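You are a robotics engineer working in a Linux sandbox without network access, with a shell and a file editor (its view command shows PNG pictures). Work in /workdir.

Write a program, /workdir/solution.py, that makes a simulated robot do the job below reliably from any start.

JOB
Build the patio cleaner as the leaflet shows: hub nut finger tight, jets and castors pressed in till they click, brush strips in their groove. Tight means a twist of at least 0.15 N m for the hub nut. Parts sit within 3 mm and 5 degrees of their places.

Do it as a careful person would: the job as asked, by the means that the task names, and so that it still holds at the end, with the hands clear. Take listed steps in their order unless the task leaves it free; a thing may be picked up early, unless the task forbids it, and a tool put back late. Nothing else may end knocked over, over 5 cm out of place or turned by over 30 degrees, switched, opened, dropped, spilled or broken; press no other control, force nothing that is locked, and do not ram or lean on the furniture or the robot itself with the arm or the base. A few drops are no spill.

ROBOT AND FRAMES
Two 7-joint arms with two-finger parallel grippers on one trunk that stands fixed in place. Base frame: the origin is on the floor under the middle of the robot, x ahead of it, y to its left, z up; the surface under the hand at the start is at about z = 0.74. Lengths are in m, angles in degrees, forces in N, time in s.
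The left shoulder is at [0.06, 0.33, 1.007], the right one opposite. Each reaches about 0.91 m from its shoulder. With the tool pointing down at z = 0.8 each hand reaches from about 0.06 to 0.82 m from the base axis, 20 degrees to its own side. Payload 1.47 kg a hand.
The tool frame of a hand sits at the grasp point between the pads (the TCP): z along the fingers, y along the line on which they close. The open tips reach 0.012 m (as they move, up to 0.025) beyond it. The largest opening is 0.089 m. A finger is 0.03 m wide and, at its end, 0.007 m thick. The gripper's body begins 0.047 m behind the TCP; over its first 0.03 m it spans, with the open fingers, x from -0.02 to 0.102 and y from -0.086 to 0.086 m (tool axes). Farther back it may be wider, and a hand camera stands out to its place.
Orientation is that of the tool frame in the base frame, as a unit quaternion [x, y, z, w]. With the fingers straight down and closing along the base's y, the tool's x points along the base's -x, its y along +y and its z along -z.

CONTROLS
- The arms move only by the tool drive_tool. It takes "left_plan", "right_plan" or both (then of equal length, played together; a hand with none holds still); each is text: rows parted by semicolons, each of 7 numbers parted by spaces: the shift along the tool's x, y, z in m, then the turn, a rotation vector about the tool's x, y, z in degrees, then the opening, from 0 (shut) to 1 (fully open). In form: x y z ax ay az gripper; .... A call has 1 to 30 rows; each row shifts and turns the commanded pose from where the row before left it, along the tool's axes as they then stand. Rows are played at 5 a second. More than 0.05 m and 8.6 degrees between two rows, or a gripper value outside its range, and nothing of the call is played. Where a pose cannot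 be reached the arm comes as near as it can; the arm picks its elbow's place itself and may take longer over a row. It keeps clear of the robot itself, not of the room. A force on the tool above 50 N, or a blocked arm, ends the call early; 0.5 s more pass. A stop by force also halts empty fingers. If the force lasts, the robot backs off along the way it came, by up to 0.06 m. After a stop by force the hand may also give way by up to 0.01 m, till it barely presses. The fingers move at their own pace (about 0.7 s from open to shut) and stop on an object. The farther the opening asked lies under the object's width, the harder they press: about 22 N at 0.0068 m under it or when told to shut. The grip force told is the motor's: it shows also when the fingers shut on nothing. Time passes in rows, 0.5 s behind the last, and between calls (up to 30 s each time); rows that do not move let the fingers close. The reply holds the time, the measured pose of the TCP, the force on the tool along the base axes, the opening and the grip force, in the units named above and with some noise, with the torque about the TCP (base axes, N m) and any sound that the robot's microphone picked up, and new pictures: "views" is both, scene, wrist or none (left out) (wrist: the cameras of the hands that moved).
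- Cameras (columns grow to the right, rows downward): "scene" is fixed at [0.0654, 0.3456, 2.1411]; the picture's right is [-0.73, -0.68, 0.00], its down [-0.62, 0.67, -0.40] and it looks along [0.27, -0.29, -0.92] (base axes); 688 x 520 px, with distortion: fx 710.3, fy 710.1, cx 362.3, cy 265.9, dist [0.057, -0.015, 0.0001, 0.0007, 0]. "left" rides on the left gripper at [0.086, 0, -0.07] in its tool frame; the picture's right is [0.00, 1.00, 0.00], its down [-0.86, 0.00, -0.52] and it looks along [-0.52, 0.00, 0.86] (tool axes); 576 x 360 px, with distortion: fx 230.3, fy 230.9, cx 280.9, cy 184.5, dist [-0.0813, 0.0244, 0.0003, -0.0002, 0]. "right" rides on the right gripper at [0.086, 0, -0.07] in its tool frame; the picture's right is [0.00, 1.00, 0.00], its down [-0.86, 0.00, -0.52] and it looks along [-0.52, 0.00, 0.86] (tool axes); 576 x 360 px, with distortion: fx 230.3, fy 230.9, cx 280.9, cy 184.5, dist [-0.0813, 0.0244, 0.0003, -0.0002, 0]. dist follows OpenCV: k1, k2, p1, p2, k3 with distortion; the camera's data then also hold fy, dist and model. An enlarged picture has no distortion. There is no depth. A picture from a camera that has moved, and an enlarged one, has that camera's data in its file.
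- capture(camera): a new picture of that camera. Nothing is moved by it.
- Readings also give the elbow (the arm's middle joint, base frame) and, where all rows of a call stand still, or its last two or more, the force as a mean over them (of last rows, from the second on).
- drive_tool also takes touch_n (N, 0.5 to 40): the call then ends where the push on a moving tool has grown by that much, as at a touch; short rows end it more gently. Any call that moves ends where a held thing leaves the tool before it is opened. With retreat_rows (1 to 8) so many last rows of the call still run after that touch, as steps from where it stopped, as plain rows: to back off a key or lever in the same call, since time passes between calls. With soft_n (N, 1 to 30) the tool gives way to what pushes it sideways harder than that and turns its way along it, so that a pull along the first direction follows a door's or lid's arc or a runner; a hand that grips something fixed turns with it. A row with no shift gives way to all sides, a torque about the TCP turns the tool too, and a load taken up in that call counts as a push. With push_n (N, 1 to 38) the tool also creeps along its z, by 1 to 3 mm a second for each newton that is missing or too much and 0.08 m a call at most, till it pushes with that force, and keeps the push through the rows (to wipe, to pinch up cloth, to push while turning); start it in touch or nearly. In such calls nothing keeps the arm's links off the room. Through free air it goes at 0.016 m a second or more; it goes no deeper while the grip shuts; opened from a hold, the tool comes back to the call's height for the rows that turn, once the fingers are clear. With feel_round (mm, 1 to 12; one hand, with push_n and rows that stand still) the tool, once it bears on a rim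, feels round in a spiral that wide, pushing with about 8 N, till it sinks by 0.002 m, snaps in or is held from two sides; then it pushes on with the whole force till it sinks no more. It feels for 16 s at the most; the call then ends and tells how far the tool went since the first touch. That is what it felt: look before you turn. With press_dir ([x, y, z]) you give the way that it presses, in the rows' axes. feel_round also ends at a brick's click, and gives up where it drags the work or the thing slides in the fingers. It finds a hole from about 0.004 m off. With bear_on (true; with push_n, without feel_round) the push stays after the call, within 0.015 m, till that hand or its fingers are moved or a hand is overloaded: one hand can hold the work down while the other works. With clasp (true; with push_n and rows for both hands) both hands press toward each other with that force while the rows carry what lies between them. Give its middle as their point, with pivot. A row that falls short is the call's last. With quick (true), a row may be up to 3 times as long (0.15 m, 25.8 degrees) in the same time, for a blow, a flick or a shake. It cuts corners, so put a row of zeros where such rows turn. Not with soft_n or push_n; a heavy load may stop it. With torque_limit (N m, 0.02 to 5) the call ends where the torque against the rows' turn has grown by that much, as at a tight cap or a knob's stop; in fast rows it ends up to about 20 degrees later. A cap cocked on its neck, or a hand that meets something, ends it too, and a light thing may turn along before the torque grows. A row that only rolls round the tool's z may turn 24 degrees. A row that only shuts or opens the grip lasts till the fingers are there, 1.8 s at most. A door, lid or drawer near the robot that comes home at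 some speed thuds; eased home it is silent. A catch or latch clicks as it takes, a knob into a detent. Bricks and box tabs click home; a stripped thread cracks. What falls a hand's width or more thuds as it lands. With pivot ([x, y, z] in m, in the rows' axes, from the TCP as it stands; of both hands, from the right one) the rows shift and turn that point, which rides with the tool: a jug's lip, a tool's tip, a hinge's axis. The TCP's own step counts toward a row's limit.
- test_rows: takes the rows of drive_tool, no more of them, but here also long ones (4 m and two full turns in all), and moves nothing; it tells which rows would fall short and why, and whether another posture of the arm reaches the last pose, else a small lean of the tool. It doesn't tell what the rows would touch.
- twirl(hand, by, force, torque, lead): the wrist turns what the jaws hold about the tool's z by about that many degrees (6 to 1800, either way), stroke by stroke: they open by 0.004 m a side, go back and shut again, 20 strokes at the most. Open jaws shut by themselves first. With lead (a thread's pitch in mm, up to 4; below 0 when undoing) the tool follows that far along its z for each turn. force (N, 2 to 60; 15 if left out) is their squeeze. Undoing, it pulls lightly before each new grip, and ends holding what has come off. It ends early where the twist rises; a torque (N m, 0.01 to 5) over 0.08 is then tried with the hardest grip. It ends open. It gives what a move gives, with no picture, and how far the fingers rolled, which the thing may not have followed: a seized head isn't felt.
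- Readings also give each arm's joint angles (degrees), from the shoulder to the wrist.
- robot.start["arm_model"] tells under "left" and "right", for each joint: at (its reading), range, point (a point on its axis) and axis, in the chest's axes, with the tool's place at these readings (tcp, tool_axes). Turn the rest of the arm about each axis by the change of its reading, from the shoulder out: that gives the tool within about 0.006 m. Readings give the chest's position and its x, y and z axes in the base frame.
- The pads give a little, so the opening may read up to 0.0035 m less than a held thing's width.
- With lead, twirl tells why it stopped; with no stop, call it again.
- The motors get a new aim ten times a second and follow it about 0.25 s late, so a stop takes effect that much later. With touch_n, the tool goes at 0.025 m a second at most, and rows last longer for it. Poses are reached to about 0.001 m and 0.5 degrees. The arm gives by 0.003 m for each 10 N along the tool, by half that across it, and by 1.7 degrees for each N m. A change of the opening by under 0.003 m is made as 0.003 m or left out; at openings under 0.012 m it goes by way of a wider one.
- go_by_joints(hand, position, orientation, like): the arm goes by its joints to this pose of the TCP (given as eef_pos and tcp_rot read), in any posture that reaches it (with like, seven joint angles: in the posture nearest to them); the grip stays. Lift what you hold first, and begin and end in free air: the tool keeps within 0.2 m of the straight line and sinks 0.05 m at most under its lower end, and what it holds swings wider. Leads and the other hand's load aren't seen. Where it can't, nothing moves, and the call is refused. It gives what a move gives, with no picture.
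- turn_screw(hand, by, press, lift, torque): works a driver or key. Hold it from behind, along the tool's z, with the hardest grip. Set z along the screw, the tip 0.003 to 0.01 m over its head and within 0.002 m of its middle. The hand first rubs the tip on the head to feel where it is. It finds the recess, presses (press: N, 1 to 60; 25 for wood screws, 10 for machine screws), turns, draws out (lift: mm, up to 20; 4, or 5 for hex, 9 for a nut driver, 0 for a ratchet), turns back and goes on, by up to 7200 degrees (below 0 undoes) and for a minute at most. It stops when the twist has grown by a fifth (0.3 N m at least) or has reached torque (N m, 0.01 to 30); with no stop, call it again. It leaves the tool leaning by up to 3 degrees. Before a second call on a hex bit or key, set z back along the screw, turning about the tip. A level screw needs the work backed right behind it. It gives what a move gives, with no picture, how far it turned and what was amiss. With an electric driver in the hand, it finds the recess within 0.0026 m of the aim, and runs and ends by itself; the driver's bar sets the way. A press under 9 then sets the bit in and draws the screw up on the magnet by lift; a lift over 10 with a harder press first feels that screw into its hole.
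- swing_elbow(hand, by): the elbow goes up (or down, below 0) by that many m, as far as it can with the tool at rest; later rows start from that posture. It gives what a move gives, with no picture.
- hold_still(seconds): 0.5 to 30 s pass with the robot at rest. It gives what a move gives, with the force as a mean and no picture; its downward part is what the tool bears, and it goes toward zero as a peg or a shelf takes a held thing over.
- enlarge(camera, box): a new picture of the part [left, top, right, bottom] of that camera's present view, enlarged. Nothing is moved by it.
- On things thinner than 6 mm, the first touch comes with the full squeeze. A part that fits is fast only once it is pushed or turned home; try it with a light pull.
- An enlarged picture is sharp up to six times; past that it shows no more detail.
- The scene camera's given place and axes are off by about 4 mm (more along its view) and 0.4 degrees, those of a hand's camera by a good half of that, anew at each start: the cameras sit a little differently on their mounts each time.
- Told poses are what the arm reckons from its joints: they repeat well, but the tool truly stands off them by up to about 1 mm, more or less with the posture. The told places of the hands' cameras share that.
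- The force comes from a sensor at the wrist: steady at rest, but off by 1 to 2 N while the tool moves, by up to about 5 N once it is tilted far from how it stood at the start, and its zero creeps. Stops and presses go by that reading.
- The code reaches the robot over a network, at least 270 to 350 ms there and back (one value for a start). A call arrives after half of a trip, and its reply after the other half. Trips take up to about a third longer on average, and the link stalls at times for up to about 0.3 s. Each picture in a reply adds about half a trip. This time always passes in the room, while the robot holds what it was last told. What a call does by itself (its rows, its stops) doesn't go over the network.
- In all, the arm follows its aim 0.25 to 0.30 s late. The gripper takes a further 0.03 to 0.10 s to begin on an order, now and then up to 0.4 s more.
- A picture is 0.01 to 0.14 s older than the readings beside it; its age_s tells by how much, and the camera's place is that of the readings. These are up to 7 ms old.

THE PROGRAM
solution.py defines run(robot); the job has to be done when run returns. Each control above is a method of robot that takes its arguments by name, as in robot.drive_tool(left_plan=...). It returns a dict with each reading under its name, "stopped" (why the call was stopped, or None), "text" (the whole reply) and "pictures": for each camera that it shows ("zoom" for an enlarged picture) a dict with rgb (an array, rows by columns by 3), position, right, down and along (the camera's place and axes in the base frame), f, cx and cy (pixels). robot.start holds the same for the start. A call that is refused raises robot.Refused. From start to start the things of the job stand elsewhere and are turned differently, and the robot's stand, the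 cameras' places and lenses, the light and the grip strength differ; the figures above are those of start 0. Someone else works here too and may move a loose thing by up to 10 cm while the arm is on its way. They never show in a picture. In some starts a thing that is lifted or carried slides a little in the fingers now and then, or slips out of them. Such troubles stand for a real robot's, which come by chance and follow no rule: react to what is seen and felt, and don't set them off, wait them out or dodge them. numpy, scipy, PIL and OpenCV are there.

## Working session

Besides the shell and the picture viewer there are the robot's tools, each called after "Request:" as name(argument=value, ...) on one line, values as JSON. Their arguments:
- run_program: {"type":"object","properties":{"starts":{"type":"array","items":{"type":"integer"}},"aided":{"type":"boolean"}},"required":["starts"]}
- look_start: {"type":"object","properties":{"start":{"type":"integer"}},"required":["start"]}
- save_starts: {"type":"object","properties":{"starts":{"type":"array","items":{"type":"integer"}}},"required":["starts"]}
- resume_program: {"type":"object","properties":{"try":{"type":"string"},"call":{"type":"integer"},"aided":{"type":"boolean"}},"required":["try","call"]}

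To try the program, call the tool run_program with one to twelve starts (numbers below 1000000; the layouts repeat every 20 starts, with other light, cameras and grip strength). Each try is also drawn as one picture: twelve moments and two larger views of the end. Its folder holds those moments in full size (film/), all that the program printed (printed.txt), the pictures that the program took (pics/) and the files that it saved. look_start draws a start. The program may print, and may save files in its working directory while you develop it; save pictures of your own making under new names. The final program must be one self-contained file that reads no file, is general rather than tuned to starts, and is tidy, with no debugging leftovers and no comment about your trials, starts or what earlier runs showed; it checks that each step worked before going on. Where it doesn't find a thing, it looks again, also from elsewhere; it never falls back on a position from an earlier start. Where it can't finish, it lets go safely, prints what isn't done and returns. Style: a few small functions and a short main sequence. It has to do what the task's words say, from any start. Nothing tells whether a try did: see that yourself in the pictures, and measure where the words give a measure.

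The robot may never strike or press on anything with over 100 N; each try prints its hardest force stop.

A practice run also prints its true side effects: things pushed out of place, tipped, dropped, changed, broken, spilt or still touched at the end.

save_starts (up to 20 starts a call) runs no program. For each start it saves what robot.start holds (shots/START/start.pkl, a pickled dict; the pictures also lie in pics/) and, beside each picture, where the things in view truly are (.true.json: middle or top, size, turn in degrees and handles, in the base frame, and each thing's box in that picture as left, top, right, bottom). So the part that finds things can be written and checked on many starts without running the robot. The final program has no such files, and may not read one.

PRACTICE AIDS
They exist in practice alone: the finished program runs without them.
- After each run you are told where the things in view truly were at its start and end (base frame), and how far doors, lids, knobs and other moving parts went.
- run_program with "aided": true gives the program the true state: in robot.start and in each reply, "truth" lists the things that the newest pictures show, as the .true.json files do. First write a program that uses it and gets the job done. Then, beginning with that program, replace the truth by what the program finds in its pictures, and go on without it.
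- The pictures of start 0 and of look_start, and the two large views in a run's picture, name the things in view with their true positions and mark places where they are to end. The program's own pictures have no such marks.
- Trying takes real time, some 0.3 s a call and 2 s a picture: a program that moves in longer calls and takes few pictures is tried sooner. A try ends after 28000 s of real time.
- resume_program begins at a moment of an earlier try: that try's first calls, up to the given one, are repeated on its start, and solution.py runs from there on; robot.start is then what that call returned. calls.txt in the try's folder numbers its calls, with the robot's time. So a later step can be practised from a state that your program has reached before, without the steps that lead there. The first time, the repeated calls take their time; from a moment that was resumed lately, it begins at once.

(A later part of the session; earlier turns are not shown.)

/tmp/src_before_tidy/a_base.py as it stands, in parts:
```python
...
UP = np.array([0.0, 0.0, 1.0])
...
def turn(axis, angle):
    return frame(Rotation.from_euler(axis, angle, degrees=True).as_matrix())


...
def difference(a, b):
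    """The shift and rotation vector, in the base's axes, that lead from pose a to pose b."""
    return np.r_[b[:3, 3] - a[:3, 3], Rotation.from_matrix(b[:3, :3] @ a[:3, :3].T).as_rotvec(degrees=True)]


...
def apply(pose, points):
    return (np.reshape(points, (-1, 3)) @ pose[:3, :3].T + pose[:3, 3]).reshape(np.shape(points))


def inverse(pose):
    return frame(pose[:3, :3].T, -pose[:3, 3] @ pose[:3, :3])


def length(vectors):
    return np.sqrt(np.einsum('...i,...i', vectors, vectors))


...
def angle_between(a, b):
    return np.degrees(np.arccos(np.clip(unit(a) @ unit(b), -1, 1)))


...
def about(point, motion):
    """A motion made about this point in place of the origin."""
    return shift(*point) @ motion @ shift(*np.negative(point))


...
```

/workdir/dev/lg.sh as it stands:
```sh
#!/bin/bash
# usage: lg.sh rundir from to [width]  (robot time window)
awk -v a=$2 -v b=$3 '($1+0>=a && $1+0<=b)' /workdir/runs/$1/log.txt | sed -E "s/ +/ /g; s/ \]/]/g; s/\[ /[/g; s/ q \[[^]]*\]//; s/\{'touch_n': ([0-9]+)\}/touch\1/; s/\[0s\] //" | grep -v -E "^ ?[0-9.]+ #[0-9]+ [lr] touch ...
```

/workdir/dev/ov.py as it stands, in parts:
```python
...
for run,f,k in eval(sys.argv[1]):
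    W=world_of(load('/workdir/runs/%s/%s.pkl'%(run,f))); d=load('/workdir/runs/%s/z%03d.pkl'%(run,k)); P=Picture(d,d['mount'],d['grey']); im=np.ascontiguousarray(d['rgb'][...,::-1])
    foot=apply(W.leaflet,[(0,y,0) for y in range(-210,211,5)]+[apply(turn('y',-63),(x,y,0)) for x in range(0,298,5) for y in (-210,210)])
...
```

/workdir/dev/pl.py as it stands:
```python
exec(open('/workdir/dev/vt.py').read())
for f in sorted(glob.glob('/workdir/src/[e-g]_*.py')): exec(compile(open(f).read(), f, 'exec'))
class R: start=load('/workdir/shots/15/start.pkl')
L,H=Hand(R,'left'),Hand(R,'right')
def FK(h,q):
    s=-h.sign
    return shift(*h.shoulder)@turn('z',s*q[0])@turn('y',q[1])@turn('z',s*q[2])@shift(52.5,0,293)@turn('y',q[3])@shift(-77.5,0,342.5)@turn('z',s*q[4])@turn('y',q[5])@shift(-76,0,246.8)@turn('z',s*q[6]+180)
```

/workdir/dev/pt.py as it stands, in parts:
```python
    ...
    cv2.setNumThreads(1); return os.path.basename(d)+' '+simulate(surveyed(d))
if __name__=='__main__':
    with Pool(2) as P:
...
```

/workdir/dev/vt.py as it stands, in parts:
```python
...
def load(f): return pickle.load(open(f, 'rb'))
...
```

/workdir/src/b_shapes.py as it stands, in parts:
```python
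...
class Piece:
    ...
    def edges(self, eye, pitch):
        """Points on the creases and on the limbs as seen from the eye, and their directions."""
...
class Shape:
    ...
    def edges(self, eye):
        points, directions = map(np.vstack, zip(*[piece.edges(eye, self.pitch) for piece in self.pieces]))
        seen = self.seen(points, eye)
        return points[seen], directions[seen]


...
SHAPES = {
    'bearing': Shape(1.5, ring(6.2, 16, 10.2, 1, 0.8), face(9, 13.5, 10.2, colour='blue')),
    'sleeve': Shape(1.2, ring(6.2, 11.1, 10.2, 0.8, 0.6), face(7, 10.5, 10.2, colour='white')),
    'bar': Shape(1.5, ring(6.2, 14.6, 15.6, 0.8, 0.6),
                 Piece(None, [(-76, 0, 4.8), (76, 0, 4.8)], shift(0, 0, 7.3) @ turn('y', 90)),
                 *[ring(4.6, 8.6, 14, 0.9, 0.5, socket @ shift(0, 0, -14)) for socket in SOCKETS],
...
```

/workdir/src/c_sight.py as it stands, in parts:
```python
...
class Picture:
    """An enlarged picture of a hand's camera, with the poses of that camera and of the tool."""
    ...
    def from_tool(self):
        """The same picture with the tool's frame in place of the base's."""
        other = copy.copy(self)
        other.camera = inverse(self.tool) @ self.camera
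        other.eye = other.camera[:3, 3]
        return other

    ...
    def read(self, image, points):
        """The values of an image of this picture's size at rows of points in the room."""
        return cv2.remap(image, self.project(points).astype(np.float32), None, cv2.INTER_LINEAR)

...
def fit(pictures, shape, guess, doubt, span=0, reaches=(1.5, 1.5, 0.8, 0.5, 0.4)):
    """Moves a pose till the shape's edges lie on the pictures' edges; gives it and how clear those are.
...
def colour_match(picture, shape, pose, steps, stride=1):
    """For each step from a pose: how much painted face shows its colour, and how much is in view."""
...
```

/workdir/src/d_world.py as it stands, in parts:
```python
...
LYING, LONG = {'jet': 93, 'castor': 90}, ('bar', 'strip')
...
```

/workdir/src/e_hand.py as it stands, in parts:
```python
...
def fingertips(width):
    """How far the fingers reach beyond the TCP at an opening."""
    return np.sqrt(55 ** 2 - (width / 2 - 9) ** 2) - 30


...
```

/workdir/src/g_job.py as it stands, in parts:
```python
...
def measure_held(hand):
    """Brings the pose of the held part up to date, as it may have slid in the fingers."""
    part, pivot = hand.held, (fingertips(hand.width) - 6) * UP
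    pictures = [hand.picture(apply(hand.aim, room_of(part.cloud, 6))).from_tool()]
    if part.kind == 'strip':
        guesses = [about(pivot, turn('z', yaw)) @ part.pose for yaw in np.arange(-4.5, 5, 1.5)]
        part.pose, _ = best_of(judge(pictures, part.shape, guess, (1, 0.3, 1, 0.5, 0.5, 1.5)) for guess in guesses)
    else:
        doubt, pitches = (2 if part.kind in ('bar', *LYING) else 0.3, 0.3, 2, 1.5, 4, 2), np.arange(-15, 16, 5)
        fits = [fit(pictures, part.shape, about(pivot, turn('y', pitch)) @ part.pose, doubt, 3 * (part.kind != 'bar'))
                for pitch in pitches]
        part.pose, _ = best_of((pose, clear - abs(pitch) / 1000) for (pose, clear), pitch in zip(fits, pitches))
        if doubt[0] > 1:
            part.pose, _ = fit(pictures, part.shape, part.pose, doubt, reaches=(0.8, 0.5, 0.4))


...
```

```bash
cd /workdir && cat dev/zs.py; python3 dev/zs.py 033 "[(54,61),(54,63),(54,65),(54,67)]" 2 0.6; grep -h "look_at_seat" runs/0{25,33}_start*/log.txt | awk '{k=$6; for(i=1;i<=NF;i++) if($i ~ /^q[0-9-]/) print k, substr($i,2)}' | sort -k1,1 -k2,2n | awk '{a[$1]=a[$1]" "$2} END{for(k in a) print k, substr(a[k],1,90)}'
```

```text
import sys,pickle,glob,numpy as np,cv2
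from PIL import Image
d=sys.argv[1]; ks=eval(sys.argv[2]); cols=int(sys.argv[3]); sc=float(sys.argv[4]) if len(sys.argv)>4 else .6
ims=[]
for k in ks:
    dd,k=(glob.glob(f'/workdir/runs/{d}_start{k[0]}')[0],k[1]) if isinstance(k,tuple) else (glob.glob(f'/workdir/runs/{d}*')[0],k)
    im=cv2.resize(pickle.load(open(f'{dd}/z{k:03d}.pkl','rb'))['rgb'],(int(576*sc),int(360*sc)),interpolation=cv2.INTER_AREA); cv2.putText(im,dd.split('start')[-1]+'/'+str(k),(3,14),0,.5,(255,255,0),1,cv2.LINE_AA); ims.append(im)
ims+=[ims[0]*0]*(-len(ims)%cols)
Image.fromarray(np.vstack([np.hstack(ims[i:i+cols]) for i in range(0,len(ims),cols)])).save('/workdir/pics/a.png')
castor  0.55 0.56 0.57 0.58 0.58 0.59 0.59 0.59 0.59 0.59 0.59 0.60 0.60 0.60 0.60 0.61 0.61 0.61
strip  0.49 0.51 0.52 0.52 0.53 0.53 0.53 0.54 0.55 0.56 0.56 0.56 0.56 0.56 0.57 0.57 0.57 0.57
nut  0.61 0.62 0.66 0.68 0.68 0.69 0.70 0.70 0.71 0.71 0.71 0.72 0.72 0.72 0.72 0.72 0.73 0.73
jet  0.18 0.20 0.21 0.32 0.36 0.59 0.62 0.63 0.63 0.66 0.66 0.66 0.66 0.66 0.66 0.66 0.67 0.67
bearing  0.50 0.50 0.51 0.51 0.52 0.53 0.53 0.53 0.53 0.54 0.55 0.55 0.55 0.57 0.57 0.57 0.57 0.58
sleeve  0.48 0.49 0.49 0.49 0.49 0.49 0.50 0.51 0.51 0.51 0.51 0.52 0.52 0.53 0.54 0.54 0.55 0.55
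bar  0.54 0.54 0.55 0.55 0.55 0.55 0.55 0.57 0.57 0.58 0.58 0.59 0.59 0.59 0.60 0.60 0.60 0.60
```

```bash
cd /workdir && sed -n 1,19p src/c_sight.py; sed -n 44,170p src/c_sight.py
```

```text
# ---------------------------------------------------------------- fitting shapes to pictures

MOUNT = frame(origin=(85.7, 0, -69.9)) @ turn('y', -31.15) @ turn('z', 90)
TRIALS = np.random.default_rng(0).normal(size=(100, 6)).repeat(2, 0) * np.tile([[1], [-1]], (100, 1))


def ramp(values, low, high):
    return np.clip((values - low) / (high - low), 0, 1)


class Picture:
    """An enlarged picture of a hand's camera, with the poses of that camera and of the tool."""

    def __init__(self, data, mount=MOUNT, grey=None):
        axes = Rotation.from_matrix(np.array([data['right'], data['down'], data['along']]).T).as_matrix()
        self.tool = frame(axes, 1000 * np.array(data['position'])) @ inverse(MOUNT)
        self.camera = self.tool @ mount
        self.eye = self.camera[:3, 3]

    def project(self, points, camera=None):
        local = apply(inverse(self.camera if camera is None else camera), points)
        return self.focal / local[..., 2:] * local[..., :2] + self.centre

    def onto(self, pixels, height):
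        """Where the rays through these pixels reach a height."""
        rays = (np.asarray(pixels) - self.centre) / self.focal @ self.camera[:3, :2].T + self.camera[:3, 2]
        return self.eye + rays * (height - self.eye[2]) / rays[..., 2:]

    def shows(self, points):
        pixels = self.project(points)
        return np.all((pixels > 2) & (pixels < np.array(self.log.shape[1::-1]) - 3), -1)

    def read(self, image, points):
        """The values of an image of this picture's size at rows of points in the room."""
        return cv2.remap(image, self.project(points).astype(np.float32), None, cv2.INTER_LINEAR)

    def blot(self, points, names):
        """Clears these colours where the points of a known thing cover the picture."""
        pixels = self.project(points[self.shows(points)]).round().astype(int)
        covered = np.zeros(self.log.shape[:2], np.uint8)
        covered[pixels[:, 1], pixels[:, 0]] = 1
        covered = cv2.dilate(covered, np.ones((int(4 * self.density) | 1,) * 2))
        for name in names:
            self.colours[name][covered > 0] = 0

    def contrast(self, pixels, normals):
        """How clear an edge (0 to 1) runs across each normal at its row of pixels."""
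        across, down = (cv2.remap(slope, pixels.astype(np.float32), None, cv2.INTER_LINEAR) for slope in self.slope)
        nx, ny = normals[:, 0, None, None], normals[:, 1, None, None]
        strength = np.maximum(length(across * nx + down * ny) - 0.7 * length(across * ny - down * nx), 0)
        return strength / (strength + 0.04)


def probe_edges(picture, shape, pose, offsets):
    """For each edge point: how a change of pose shifts it sideways, and the contrast at sideways offsets."""
    points, directions = shape.edges(apply(inverse(pose), picture.eye))
    points, directions = apply(pose, points), directions @ pose[:3, :3].T
    inside = picture.shows(points)
    if not inside.any():
        return np.zeros((1, 6)), np.zeros((1, len(offsets)))
    points, directions, pixels = points[inside], directions[inside], picture.project(points[inside])
    across = unit(np.cross(directions, points - picture.eye))
    normals = unit(picture.project(points + 0.1 * directions) - pixels)[:, ::-1] * [1, -1]
    strides = normals * ((picture.project(points + across) - pixels) * normals).sum(1, keepdims=True)
    return (np.c_[across, np.radians(np.cross(points - pose[:3, 3], across))],
            picture.contrast(pixels[:, None] + strides[:, None] * offsets[:, None], normals))


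def probe_all(pictures, shape, pose, offsets):
    return map(np.vstack, zip(*[probe_edges(picture, shape, pose, offsets) for picture in pictures]))


def snap(pictures, shape, pose, span):
    """The pose, shifted by up to the span each way to where most edges agree."""
    slopes, clear = probe_all(pictures, shape, pose, np.linspace(-2, 2, 97) * span)
    steps = np.mgrid[-24:25:4, -24:25:4, -24:25:4].reshape(3, -1).T
    columns = np.rint(48 + steps @ slopes[:, :3].T).astype(int)
    agreement = ndimage.maximum_filter1d(clear, 3, 1)[np.arange(len(clear)), columns].mean(1)
    return shift(*steps[np.argmax(agreement - 0.001 * length(steps))] * span / 24) @ pose


def fit(pictures, shape, guess, doubt, span=0, reaches=(1.5, 1.5, 0.8, 0.5, 0.4)):
    """Moves a pose till the shape's edges lie on the pictures' edges; gives it and how clear those are.

    The doubt about the guess is (mm, degrees), or six such figures for the base's axes.
    """
    pose = snap(pictures, shape, guess, span) if span else guess
    stiffness = 1 / np.repeat(doubt, 6 // len(doubt)) ** 2
    for reach in reaches:
        offsets = np.linspace(-2, 2, 33) * reach
        slopes, clear = probe_all(pictures, shape, pose, offsets)
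        clear *= (clear == ndimage.maximum_filter1d(clear, 3, 1)) * np.exp(-0.5 * (offsets / reach) ** 2)
        gaps, clear, noise, step = offsets[clear.argmax(1)], clear.max(1), 0.1 + 0.3 * reach, np.zeros(6)
        for tolerance in (4 * noise, 2 * noise, noise, noise):
            agreement = clear / (1 + ((gaps - slopes @ step) / tolerance) ** 2)
            weights = agreement * 60 * len(pictures) / len(gaps) / noise ** 2
            step = np.linalg.solve(slopes.T * weights @ slopes + np.diag(stiffness),
                                   slopes.T @ (weights * gaps) - stiffness * difference(guess, pose))
        pose = stepped(pose, step)
    return pose, shape.gain * clear.mean()


def colour_match(picture, shape, pose, steps, stride=1):
    """For each step from a pose: how much painted face shows its colour, and how much is in view."""
    eye = apply(inverse(pose), picture.eye - steps[:, :3].mean(0))
    match, area, turns = np.zeros(len(steps)), np.full(len(steps), 1e-9), np.radians(steps[:, 3:])
    for colour, points, normals in shape.paints:
        seen = np.flatnonzero(((eye - points) * normals).sum(1) > 0)[::stride]
        seen = seen[shape.seen(points[seen], eye)]
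        if len(seen):
            arms, normals, toward = (v[seen] @ pose[:3, :3].T for v in (points, normals, unit(eye - points)))
            weights = np.maximum((normals * toward).sum(1) + turns @ np.cross(normals, toward).T, 0)
            swings = (turns @ np.cross(np.eye(3)[:, None], arms).reshape(3, -1)).reshape(len(steps), -1, 3)
            moved = pose[:3, 3] + steps[:, None, :3] + arms + swings
            match += (weights * picture.read(picture.colours[colour], moved)).sum(1)
            area += weights.sum(1)
    return match, area


def settle(pictures, shape, guess, doubt):
    """Moves a pose by trial till the shape's paint covers most of its colours in the pictures."""
    pose, doubt = guess, np.repeat(doubt, 6 // len(doubt))
    for size in (1, 0.8, 0.6, 0.4, 0.3, 0.2):
        steps = TRIALS * doubt * size
        match, area = np.sum([colour_match(picture, shape, pose, steps) for picture in pictures], 0)
        gain = (match - 0.45 * area) / area.mean() - 0.01 * (((difference(guess, pose) + steps) / doubt) ** 2).sum(1)
        pose = stepped(pose, steps[np.argsort(gain)[-12:]].mean(0))
    return pose


def judge(pictures, shape, guess, doubt, **options):
    """Like fit, but rated by edges, by colours and by how much of the shape is in the pictures."""
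    pose, clear = fit(pictures, shape, guess, doubt, **options)
    match, area = np.sum([colour_match(p, shape, pose, np.zeros((1, 6))) for p in pictures], 0)
    shown = np.mean([picture.shows(apply(pose, shape.cloud[::9])) for picture in pictures])
    return pose, clear * ramp(match[0] / area[0], -0.2, 0.75) * np.sqrt(shown)


def best_of(results):
    return max(results, key=lambda result: result[1], default=(None, 0))
```

View /workdir/pics/a.png

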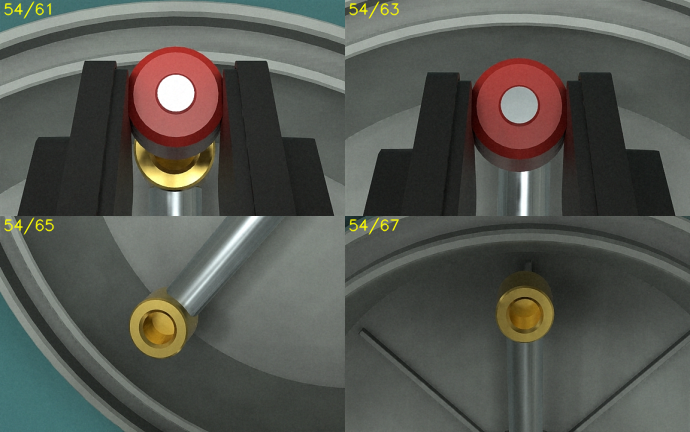

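```bash
cd /workdir && ls dev; sed -n 1,40p dev/p3.py | cut -c1-220
```

```text
b1.py
bench.py
cache_009_start13.pkl
cache_010_start1.pkl
cache_010_start10.pkl
cache_010_start15.pkl
cache_010_start16.pkl
cache_010_start2.pkl
cache_010_start3.pkl
cache_010_start5.pkl
cache_010_start8.pkl
cache_014_start0.pkl
cache_014_start1.pkl
cache_014_start14.pkl
cache_014_start16.pkl
cache_014_start3.pkl
cache_014_start8.pkl
crop.py
db.py
decks.pkl
e1.py
e2.py
e3.py
e4.py
e5.py
e6.py
fits.pkl
g1.py
geo.py
grey.pkl
h2.py
h3.py
h4.py
hs.py
last.sh
lf.py
lg.sh
lib0.py
lib1.py
m1.py
m2.py
m3.py
miss.py
mk.sh
mkstate.py
mont.py
mounts.pkl
n1.py
n2.py
n3.py
only.py
only1.py
ov.py
p1.py
p2.py
p3.py
p4.py
p5.py
p6.py
p7.py
pd.py
pl.py
pt.py
sum.py
t1.py
t10.py
t11.py
t12.py
t2.py
t3.py
t4.py
t5.py
t6.py
t7.py
t8.py
t9.py
tight.py
trace.py
truth.py
v2.py
v3.py
vt.py
wrap.py
x1.py
x2.npy
x_clear.py
x_drag.py
x_jets.py
x_nut.py
x_nut2.py
x_state.py
zs.py
exec(open('/workdir/dev/pt.py').read().split("if __name__")[0])
def from_insp(f):
    st=load(f); W=world_of(st); p=Part(st['kind'],st['found'])
    if os.path.exists(os.path.dirname(f)+'/leaflet.pkl'): W.leaflet=load(os.path.dirname(f)+'/leaflet.pkl')
    W.loose=[o for o in W.loose if not (o.kind==p.kind and o.overlaps(p))]
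    return W,p
ims=[]
for f in sys.argv[1:]:
    W,p=from_insp('/workdir/runs/'+f); room=Room(W); t0=time.time(); w=choose_way((L,H),W,p,0); t1=time.time()
    h=min((L,H),key=lambda h:length(p.place-h.shoulder)); paths,c=shoves(h,W,p); st,_,en=paths[c.argmin()]; d=(en-st)[:3,3]
    print(f,p.kind,'%.0fs'%(t1-t0),w and 'c%.0f %s w%.0f+%.0f %s %s'%(w.cost,ts(w.hand,w.start),w.width,w.opening-w.width,apply(inverse(w.start)@p.pose,GRIPPED[p.kind][0]*UP).round(),'' if w.to_seat else 'RELAY '+ts(w.ha
    hh=room.heights[0].reshape(1100,1600); x,y=p.place[:2].astype(int); cc=hh[x-90:x+90,y+710:y+890]
    im=cv2.resize(cv2.applyColorMap(np.clip((cc-735)*4,0,255).astype(np.uint8),cv2.COLORMAP_TURBO),None,fx=1.5,fy=1.5)
    def dots(pts,col):
        for q in pts:
            i,j=int((q[0]-x+90)*1.5),int((q[1]-y+90)*1.5)
            if 0<=i<270 and 0<=j<270: im[i,j]=col
    dots(p.cloud,255)
    if w: sk=gripper_skin(w.opening,w.opening); dots(apply(w.start,sk[sk[:,2]>8]),(0,0,0))
    sk=gripper_skin(0,0)
    if c.min()<np.inf: dots(apply(st,sk[sk[:,2]>8]),(255,0,255)); dots(np.linspace(st[:3,3],en[:3,3],60),(255,0,255))
    ims.append(im[::-1,::-1])
ims+=[ims[0]*0]*(-len(ims)%5)
cv2.imwrite('/workdir/pics/a.png',np.vstack([np.hstack(ims[i:i+5]) for i in range(0,len(ims),5)]))
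```

```bash
cd /workdir && grep -h "measure_held" runs/0{25,33}_start*/log.txt | grep -E " (jet|castor) " | sed -E 's/.* (jet|castor) .*err \[([^]]*)\] tilt ([0-9]+)\/([0-9]+) .* q([0-9.]+) slide \[([^]]*)\]/\1 \3 \4 \5 \6/' | awk '{d=$2-$3; if (d<0) d=-d; h[$1" "(d>8?"9+":d)]++} END{for(k in h) print k, h[k]}' | sort; grep -H "measure_held" runs/0{25,33}_start*/log.txt | grep -E " (jet|castor) " | awk '{for(i=1;i<=NF;i++) if($i=="tilt"){split($(i+1),a,"/"); d=a[1]-a[2]; if(d>3||d<-3) print}}' | sed -E 's/ +/ /g' | cut -c6-190
```

```text
castor 0 47
castor 1 53
castor 2 9
castor 3 3
jet 0 33
jet 1 18
jet 2 3
jet 3 1
jet 9+ 2
033_start54/log.txt: 648.2 measure_held z61 #218 [0s] jet [496 134 826] err [ 0.1 1.5 -0.3] tilt 11/1 yaw 179.2/-101.0 q0.82 slide [ 1.9 0.1 2.1 0.3 10.5 0.6]
033_start54/log.txt: 651.9 measure_held z63 #221 [0s] jet [494 129 824] err [ 0.2 0.9 -0. ] tilt 0/10 yaw -179.2/-100.0 q0.82 slide [-0.3 0.1 0.3 -0.2 -0.1 -0.2]
```

```bash
cd /workdir && sed -n 1,30p dev/pt.py | cut -c1-200; cat > dev/h5.py <<'EOF'
exec(open('/workdir/dev/pt.py').read().split("if __name__")[0])
MID = {'castor': (0, 0, 6), 'jet': (0, 0, 1.5)}
d='/workdir/runs/033_start54/'
for k in (61,63):
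    h=load(d+'held%03d.pkl'%k); z=load(d+'z%03d.pkl'%k)
    P=Picture(z,z['mount'],z['grey']); pics=[P.from_tool()]
    shape=SHAPES[h['kind']]; pivot=(fingertips(h['width'])-6)*UP
    print(k, 'view angle', angle_between(h['guess'][:3,2], pics[0].eye-h['guess'][:3,3]))
    for pitch in np.arange(-15,16,5):
        pose,clear=fit(pics,shape,about(pivot,turn('y',pitch))@h['guess'],(2,.3,2,1.5,4,2),3)
        m,a=colour_match(pics[0],shape,pose,np.zeros((1,6)))
        print(pitch,difference(h['guess'],pose).round(1),'%.3f %.3f'%(clear,m[0]/a[0]), len(shape.edges(apply(inverse(pose),pics[0].eye))[0]))
EOF
OMP_NUM_THREADS=1 python3 dev/h5.py
```

```text
"""planner test on surveyed worlds"""
exec(open('/workdir/dev/pl.py').read())
from multiprocessing import Pool
L.other,H.other=H,L
class FR:
    Refused=ValueError
Hand.can_reach=lambda s,*g: True
def take_turn(h,w): pass
def world_of(st):
    W=World(st['board']); W.leaflet=st['leaflet']; W.deck=st['deck']
    W.loose=[Part(*p) for p in st['loose']]; W.built=[Part(*p) for p in st['built']]; return W
def ts(h, T): return '%s lean%.0f/%+.0f roll%.0f' % (h.side[0], angle_between(T[:3, 2], -UP), np.degrees(np.arcsin(T[2, 0])), wrap(heading(T) - azimuth(T[:3, 3] - h.shoulder)))
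def surveyed(d):
    name=os.path.basename(d); fs=sorted(glob.glob(d+'/tile*.pkl'))[:9]
    cache='/workdir/dev/cache_%s.pkl'%name
    if not os.path.exists(cache):
        st=load(fs[-1]); W=World(st['deck']); W.leaflet=st['leaflet']
        for f in fs: W.add(find_parts([zp(name,int(f[-7:-4]))],W,list(STANCES)))
        pickle.dump(dict(deck=W.deck,board=W.board,leaflet=W.leaflet,loose=[(p.kind,p.pose,p.quality) for p in W.loose],built=[]),open(cache,'wb'))
    W=world_of(load(cache)); T=[t for f in fs for t in load(d+'/z'+f[-7:])['truth'] or []]
    if os.path.exists(d+'/leaflet.pkl'): W.leaflet=load(d+'/leaflet.pkl')
    dk=[t for t in T if 'deck' in t['name']]
    if dk: W.lay_out(shift(*np.array(dk[0]['centre'][:2])*1000,BOARD)@turn('z',azimuth(W.deck[:3,0])))
    for p in W.loose:
        c=apply(p.pose,MID[p.kind]); m=[t for t in T if p.kind in t['name'] and length(np.array(t['centre'])*1000-c)<15]
        if not m: continue
        t=m[0]; ax=p.pose[:3,2]; want=t['tilt']
        if abs(want-angle_between(ax,UP))>90 and p.kind not in LYING: want=180-want
        p.pose=shift(*np.array(t['centre'])*1000-c)@about(c,rotation(unit(swing(UP,ax))*(want-angle_between(ax,UP))))@p.pose
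    return W
61 view angle 10.995608535229394
-15 [ -2.4   0.1  -0.3   0.1 -11.3   0.3] 0.671 0.699 174
-10 [ -2.4   0.    0.    0.3 -10.1   0.7] 0.671 0.707 174
-5 [0.5 0.1 0.5 0.2 0.3 0.4] 0.805 0.771 173
0 [0.6 0.1 0.5 0.2 0.5 0.4] 0.806 0.772 173
5 [0.7 0.1 0.4 0.2 0.6 0.4] 0.805 0.772 173
10 [ 2.2  0.1  1.9  0.2 10.5  0.4] 0.819 0.818 165
15 [ 2.2  0.1  2.   0.3 10.9  0.6] 0.815 0.819 164
63 view angle 1.862395617040532
-15 [ -1.6   0.   -1.4  -0.1 -10.2  -0.2] 0.800 0.773 173
-10 [ -1.4   0.   -1.5  -0.1 -10.   -0.1] 0.799 0.774 173
-5 [-0.3  0.1  0.2 -0.2 -0.5 -0.2] 0.804 0.844 167
0 [-0.2  0.   0.3 -0.1 -0.  -0.2] 0.814 0.846 165
5 [-0.1  0.   0.2  0.   0.2  0. ] 0.812 0.845 165
10 [-0.2  0.   0.7  0.1  1.9  0.1] 0.748 0.848 120
15 [1.1 0.  0.7 0.1 6.3 0. ] 0.788 0.819 169
```

```bash
cd /workdir && cat > dev/h5.py <<'EOF'
exec(open('/workdir/dev/pt.py').read().split("if __name__")[0])
def one(f):
    h=load(f); kind=h['kind']
    if kind=='strip': return None
    z=load(f.replace('held','z')); P=Picture(z,z['mount'],z['grey']); pics=[P.from_tool()]
    T=[t for t in z['truth'] or [] if kind in t['name']]
    if not T: return None
    c=apply(P.tool@h['pose'],MID[kind]); t=min(T,key=lambda t:length(np.array(t['centre'])*1000-c))
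    if length(np.array(t['centre'])*1000-c)>12: return None
    shape=SHAPES[kind]; pivot=(fingertips(h['width'])-6)*UP; out=[]
    doubt=(2 if kind in ('bar', *LYING) else 0.3, 0.3, 2, 1.5, 4, 2)
    for pitch in np.arange(-15,16,5):
        pose,clear=fit(pics,shape,about(pivot,turn('y',pitch))@h['guess'],doubt,3*(kind!='bar'))
        out.append((pitch,clear,abs(angle_between((P.tool@pose)[:3,2],UP)-t['tilt']),difference(h['guess'],pose)[4]))
    return f[14:],kind,np.array(out)
if __name__=='__main__':
    fs=sorted(glob.glob('/workdir/runs/0[23]?_start*/held*.pkl'))
    with Pool(2) as P: R=[r for r in P.map(one,fs) if r]
    pickle.dump(R,open('/workdir/dev/h5.pkl','wb'))
    print(len(R))
    for pen in (1000,500,300,200,150,100):
        bad=[]
        for f,k,o in R:
            i=np.argmax(o[:,1]-abs(o[:,0])/pen)
            if o[i,2]>3.5: bad.append('%s:%s:%.0f'%(f[:-4].replace('_start','/').replace('held',''),k[:3],o[i,2]))
        print(pen,len(bad),bad)
EOF
OMP_NUM_THREADS=1 timeout 570 python3 dev/h5.py
```

```text
281
1000 6 ['033/43/069:nut:37', '033/43/071:nut:37', '033/43/073:nut:34', '033/43/075:nut:32', '033/54/061:jet:10', '033/54/063:jet:10']
500 5 ['033/43/069:nut:37', '033/43/071:nut:37', '033/43/073:nut:34', '033/43/075:nut:32', '033/54/063:jet:10']
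300 5 ['033/43/069:nut:37', '033/43/071:nut:37', '033/43/073:nut:34', '033/43/075:nut:32', '033/54/063:jet:10']
200 5 ['033/43/069:nut:37', '033/43/071:nut:37', '033/43/073:nut:36', '033/43/075:nut:32', '033/54/063:jet:10']
150 5 ['033/43/069:nut:39', '033/43/071:nut:37', '033/43/073:nut:36', '033/43/075:nut:32', '033/54/063:jet:10']
100 5 ['033/43/069:nut:41', '033/43/071:nut:37', '033/43/073:nut:36', '033/43/075:nut:32', '033/54/063:jet:10']
```

```bash
cd /workdir && sed -i 's/clear - abs(pitch) \/ 1000/clear - abs(pitch) \/ 300/' src/g_job.py && dev/lg.sh 033_start43 265 760 200 | grep -v "touch3 .*touched" | grep -v follow_deck; python3 dev/zs.py 033 "[(43,68),(43,69),(43,71),(43,73),(43,75),(43,77)]" 3 0.55
```

```text
 277.4 inspect z37 #109 [2s] bar [527 -250 758] err [0.2 -0.2 0.2] tilt 0/0 yaw -90.2/-90.0 q0.66
 277.4 choose_way z37 #109 [1s] NONE
 293.0 shove z37 #114 [1s] bar from [527.2 -250.2 750.2] by [-7.9 -29.6 0.] q1.0
 303.7 inspect z39 #119 [1s] NONE for bar [519. -280. 750.] q1.00
 314.2 scan z41 #123 [8s] nut(457,-361)0.65 jet(597,-204)0.64 bar(525,-250)0.64 str(708,267)0.59 str(559,241)0.57 cas(717,-160)0.54 jet(677,-359)0.54 cas(632,-150)0.52 cas(575,-254)0.52 cas(591,-338)0
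 328.3 inspect z43 #127 [1s] bar [525 -251 758] err [0. -0.1 0.3] tilt 0/0 yaw -87.4/-87.0 q0.69
 337.2 choose_way z43 #130 [1s] c25.1 l [525 -244 780] lean 30 cam+30 roll -36 w29+4 in hand [-5. -0. 23.7]
 352.9 #137 l touch4 [524.1 -242.8 784.5] w31.9 F [-1.5 -0.8 1.] ['touched']
 354.9 pick z44 #138 FAILED w32.3 fit q0.59 d [0.9 0.8 0.3 0.2 0. 0.2]
 371.4 scan z46 #144 [7s] jet(597,-204)0.64 bar(525,-250)0.63 str(708,267)0.59 str(559,241)0.57 jet(677,-359)0.57 nut(456,-363)0.56 cas(717,-160)0.54 cas(573,-263)0.52 cas(591,-339)0.51 str(609,265)0.
 384.7 inspect z48 #148 [1s] castor [567 -261 765] err [-0.1 -0.4 0.5] tilt 98/100 yaw -114.5/-125.0 q0.60
 384.7 choose_way z48 #149 [1s] c34.6 r [560 -265 786] lean 15 cam+0 roll -30 w26+10 in hand [0. -0. 21.9] RELAY r [516 -453 774] lean 17 cam-8 roll -44
 400.2 pick z49 #157 ok w26.0 fit q0.70 d [0.1 -0.2 -0.3 -0.2 -0.5 -0.6]
 403.3 #158 r {} [516.7 -453.2 851.7] w0.0 F [0.1 0.2 0.2] ['stopped in row 8 (right hand): the held thing left the tool; the commanded pose is now the measured one']
 403.3 travel z49 #158 SHORT r [516 -453 804] lean 17 cam-8 roll -44 miss [0.2 0.1 47.7 0.3 -0. -0.1]
 403.3 lay_down z49 #158 [1s] LOST
 417.4 scan z51 #163 [10s] jet(597,-204)0.64 bar(525,-250)0.63 str(708,267)0.59 cas(539,-419)0.58 nut(457,-353)0.57 str(559,241)0.57 jet(677,-359)0.57 cas(717,-160)0.54 cas(591,-339)0.51 str(609,265)0
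 430.6 inspect z53 #167 [2s] bar [525 -251 758] err [0.2 -0.2 0.4] tilt 0/0 yaw 92.6/-87.0 q0.66
 430.6 choose_way z53 #168 c1.9 r [525 -251 777] lean 0 cam-0 roll 83 w29+10 in hand [-0. -0. 19.2]
 446.4 pick z54 #176 ok w28.3 fit q0.70 d [0.4 0. 0.4 -0.1 0. 0.1]
 449.6 measure_held z55 #178 bar [596 1 832] err [0.9 -0.5 0.5] tilt 0/0 yaw 89.5/-90.0 q0.63 slide [0.6 0.3 -0.3 0.5 0.2 0.3]
 449.6 line_up z56 #179 [1s] r [595 0 809] lean 1 cam-0 roll 58
 456.6 lower_in z56 #181 True off [0. 0. 0.]
 473.5 look_at_seat z60 #191 [6s] bar [596 0 789] err [-0.3 0. 1.] tilt 1/0 yaw 90.0/-90.0 q0.63 off [-0.4 -0.4 -0.] []
 473.5 install z60 #191 [46s] ======== bar True
 488.7 inspect z62 #195 [1s] nut [459 -356 757] err [-0.2 -0.4 0.2] tilt 0/0 yaw 0.1/-10.0 q0.69
 488.7 choose_way z62 #196 [1s] c1.3 r [459 -356 778] lean 0 cam+0 roll -6 w28+10 in hand [0. 0. 21.8]
 503.9 pick z63 #204 ok w26.9 fit q0.76 d [0.1 -0.1 0. -0.1 -0.2 0.]
 505.7 #205 r {} [490.4 -276.6 860.7] w0.0 F [0.7 0.3 0.] ['stopped in row 5 (right hand): the held thing left the tool; the commanded pose is now the measured one']
 505.7 travel z63 #205 SHORT r [596 0 852] lean 0 cam+0 roll 3 miss [-105.5 -277.1 9.1 -0. -0.4 -34.7]
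 505.7 line_up z63 #205 LOST
 514.9 scan z65 #210 [6s] jet(597,-204)0.66 str(708,267)0.59 cas(539,-419)0.58 str(559,241)0.57 jet(677,-359)0.57 cas(591,-338)0.54 cas(717,-160)0.54 cas(632,-150)0.54 str(609,265)0.48 str(447,264)0.4
 527.3 inspect z67 #214 [1s] nut [454 -374 751] err [0.3 -0.5 -1.8] tilt 35/90 yaw -3.8/-8.0 q0.40
 527.3 choose_way z67 #215 c6.2 r [454 -375 775] lean 30 cam-30 roll -95 w28+10 in hand [10. 0. 21.8]
 542.6 pick z68 #223 ok w28.3 fit q0.45 d [-0.7 -2.6 -0.8 0.1 -0.1 -0.8]
 549.8 measure_held z69 #226 nut [597 -1 830] err [2. 1.1 -1.6] tilt 18/55 yaw 133.7/129.0 q0.43 slide [-2.8 0.2 -0.9 0.7 -18.6 0.4]
 554.4 measure_held z71 #229 nut [596 1 830] err [2.7 1.5 -0.6] tilt 0/37 yaw 150.2/144.0 q0.53 slide [-0. -0. 0.1 -0.3 0.2 -0.2]
 554.4 line_up z72 #230 [2s] r [585 -13 829] lean 23 cam+23 roll 20
 596.6 tap_in z72 #260 False off [-1.9 -2.8 8.6]
 601.6 measure_held z73 #263 nut [595 0 830] err [2.7 -0.7 -0.3] tilt 3/37 yaw 105.3/99.0 q0.51 slide [-0.8 0.1 -0. 0.1 -2.8 0.1]
 601.6 line_up z74 #264 [1s] r [579 -1 828] lean 26 cam+26 roll -26
 643.9 tap_in z74 #294 False off [-2.6 0.2 7.9]
 647.5 measure_held z75 #297 nut [594 -1 830] err [2.4 -0.3 -0.7] tilt 1/33 yaw 105.1/99.0 q0.54 slide [0. 0. 0.1 -0.1 0.4 -0.1]
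 647.5 line_up z76 #298 [1s] r [579 -1 829] lean 25 cam+25 roll -26
 690.3 tap_in z76 #328 False off [-3.2 -0.1 7.8]
 706.2 lay_down z76 #334 [2s] nut [483.2 -179.4 750.] tilt 0 r [473 -185 862] lean 3 cam+3 roll 11
 717.1 inspect z78 #339 [1s] nut [471 -186 757] err [-0.1 -0.5 -0.2] tilt 0/0 yaw -136.1/123.0 q0.70
 717.1 choose_way z78 #340 [1s] c1.3 r [471 -186 778] lean 0 cam-0 roll 0 w28+10 in hand [0. 0. 21.8]
 732.5 pick z79 #348 ok w26.5 fit q0.72 d [0.3 -0.4 0.1 0.1 0. 0.]
 735.4 measure_held z80 #350 nut [596 -1 830] err [-0.2 -1.8 -0.4] tilt 1/1 yaw -120.3/143.0 q0.62 slide [0.1 0.6 0.2 0.2 -0.8 0.]
 735.4 line_up z81 #351 [1s] r [595 0 835] lean 1 cam+1 roll 4
 746.1 tap_in z81 #356 True off [-0. -0.2 -0.5]
```

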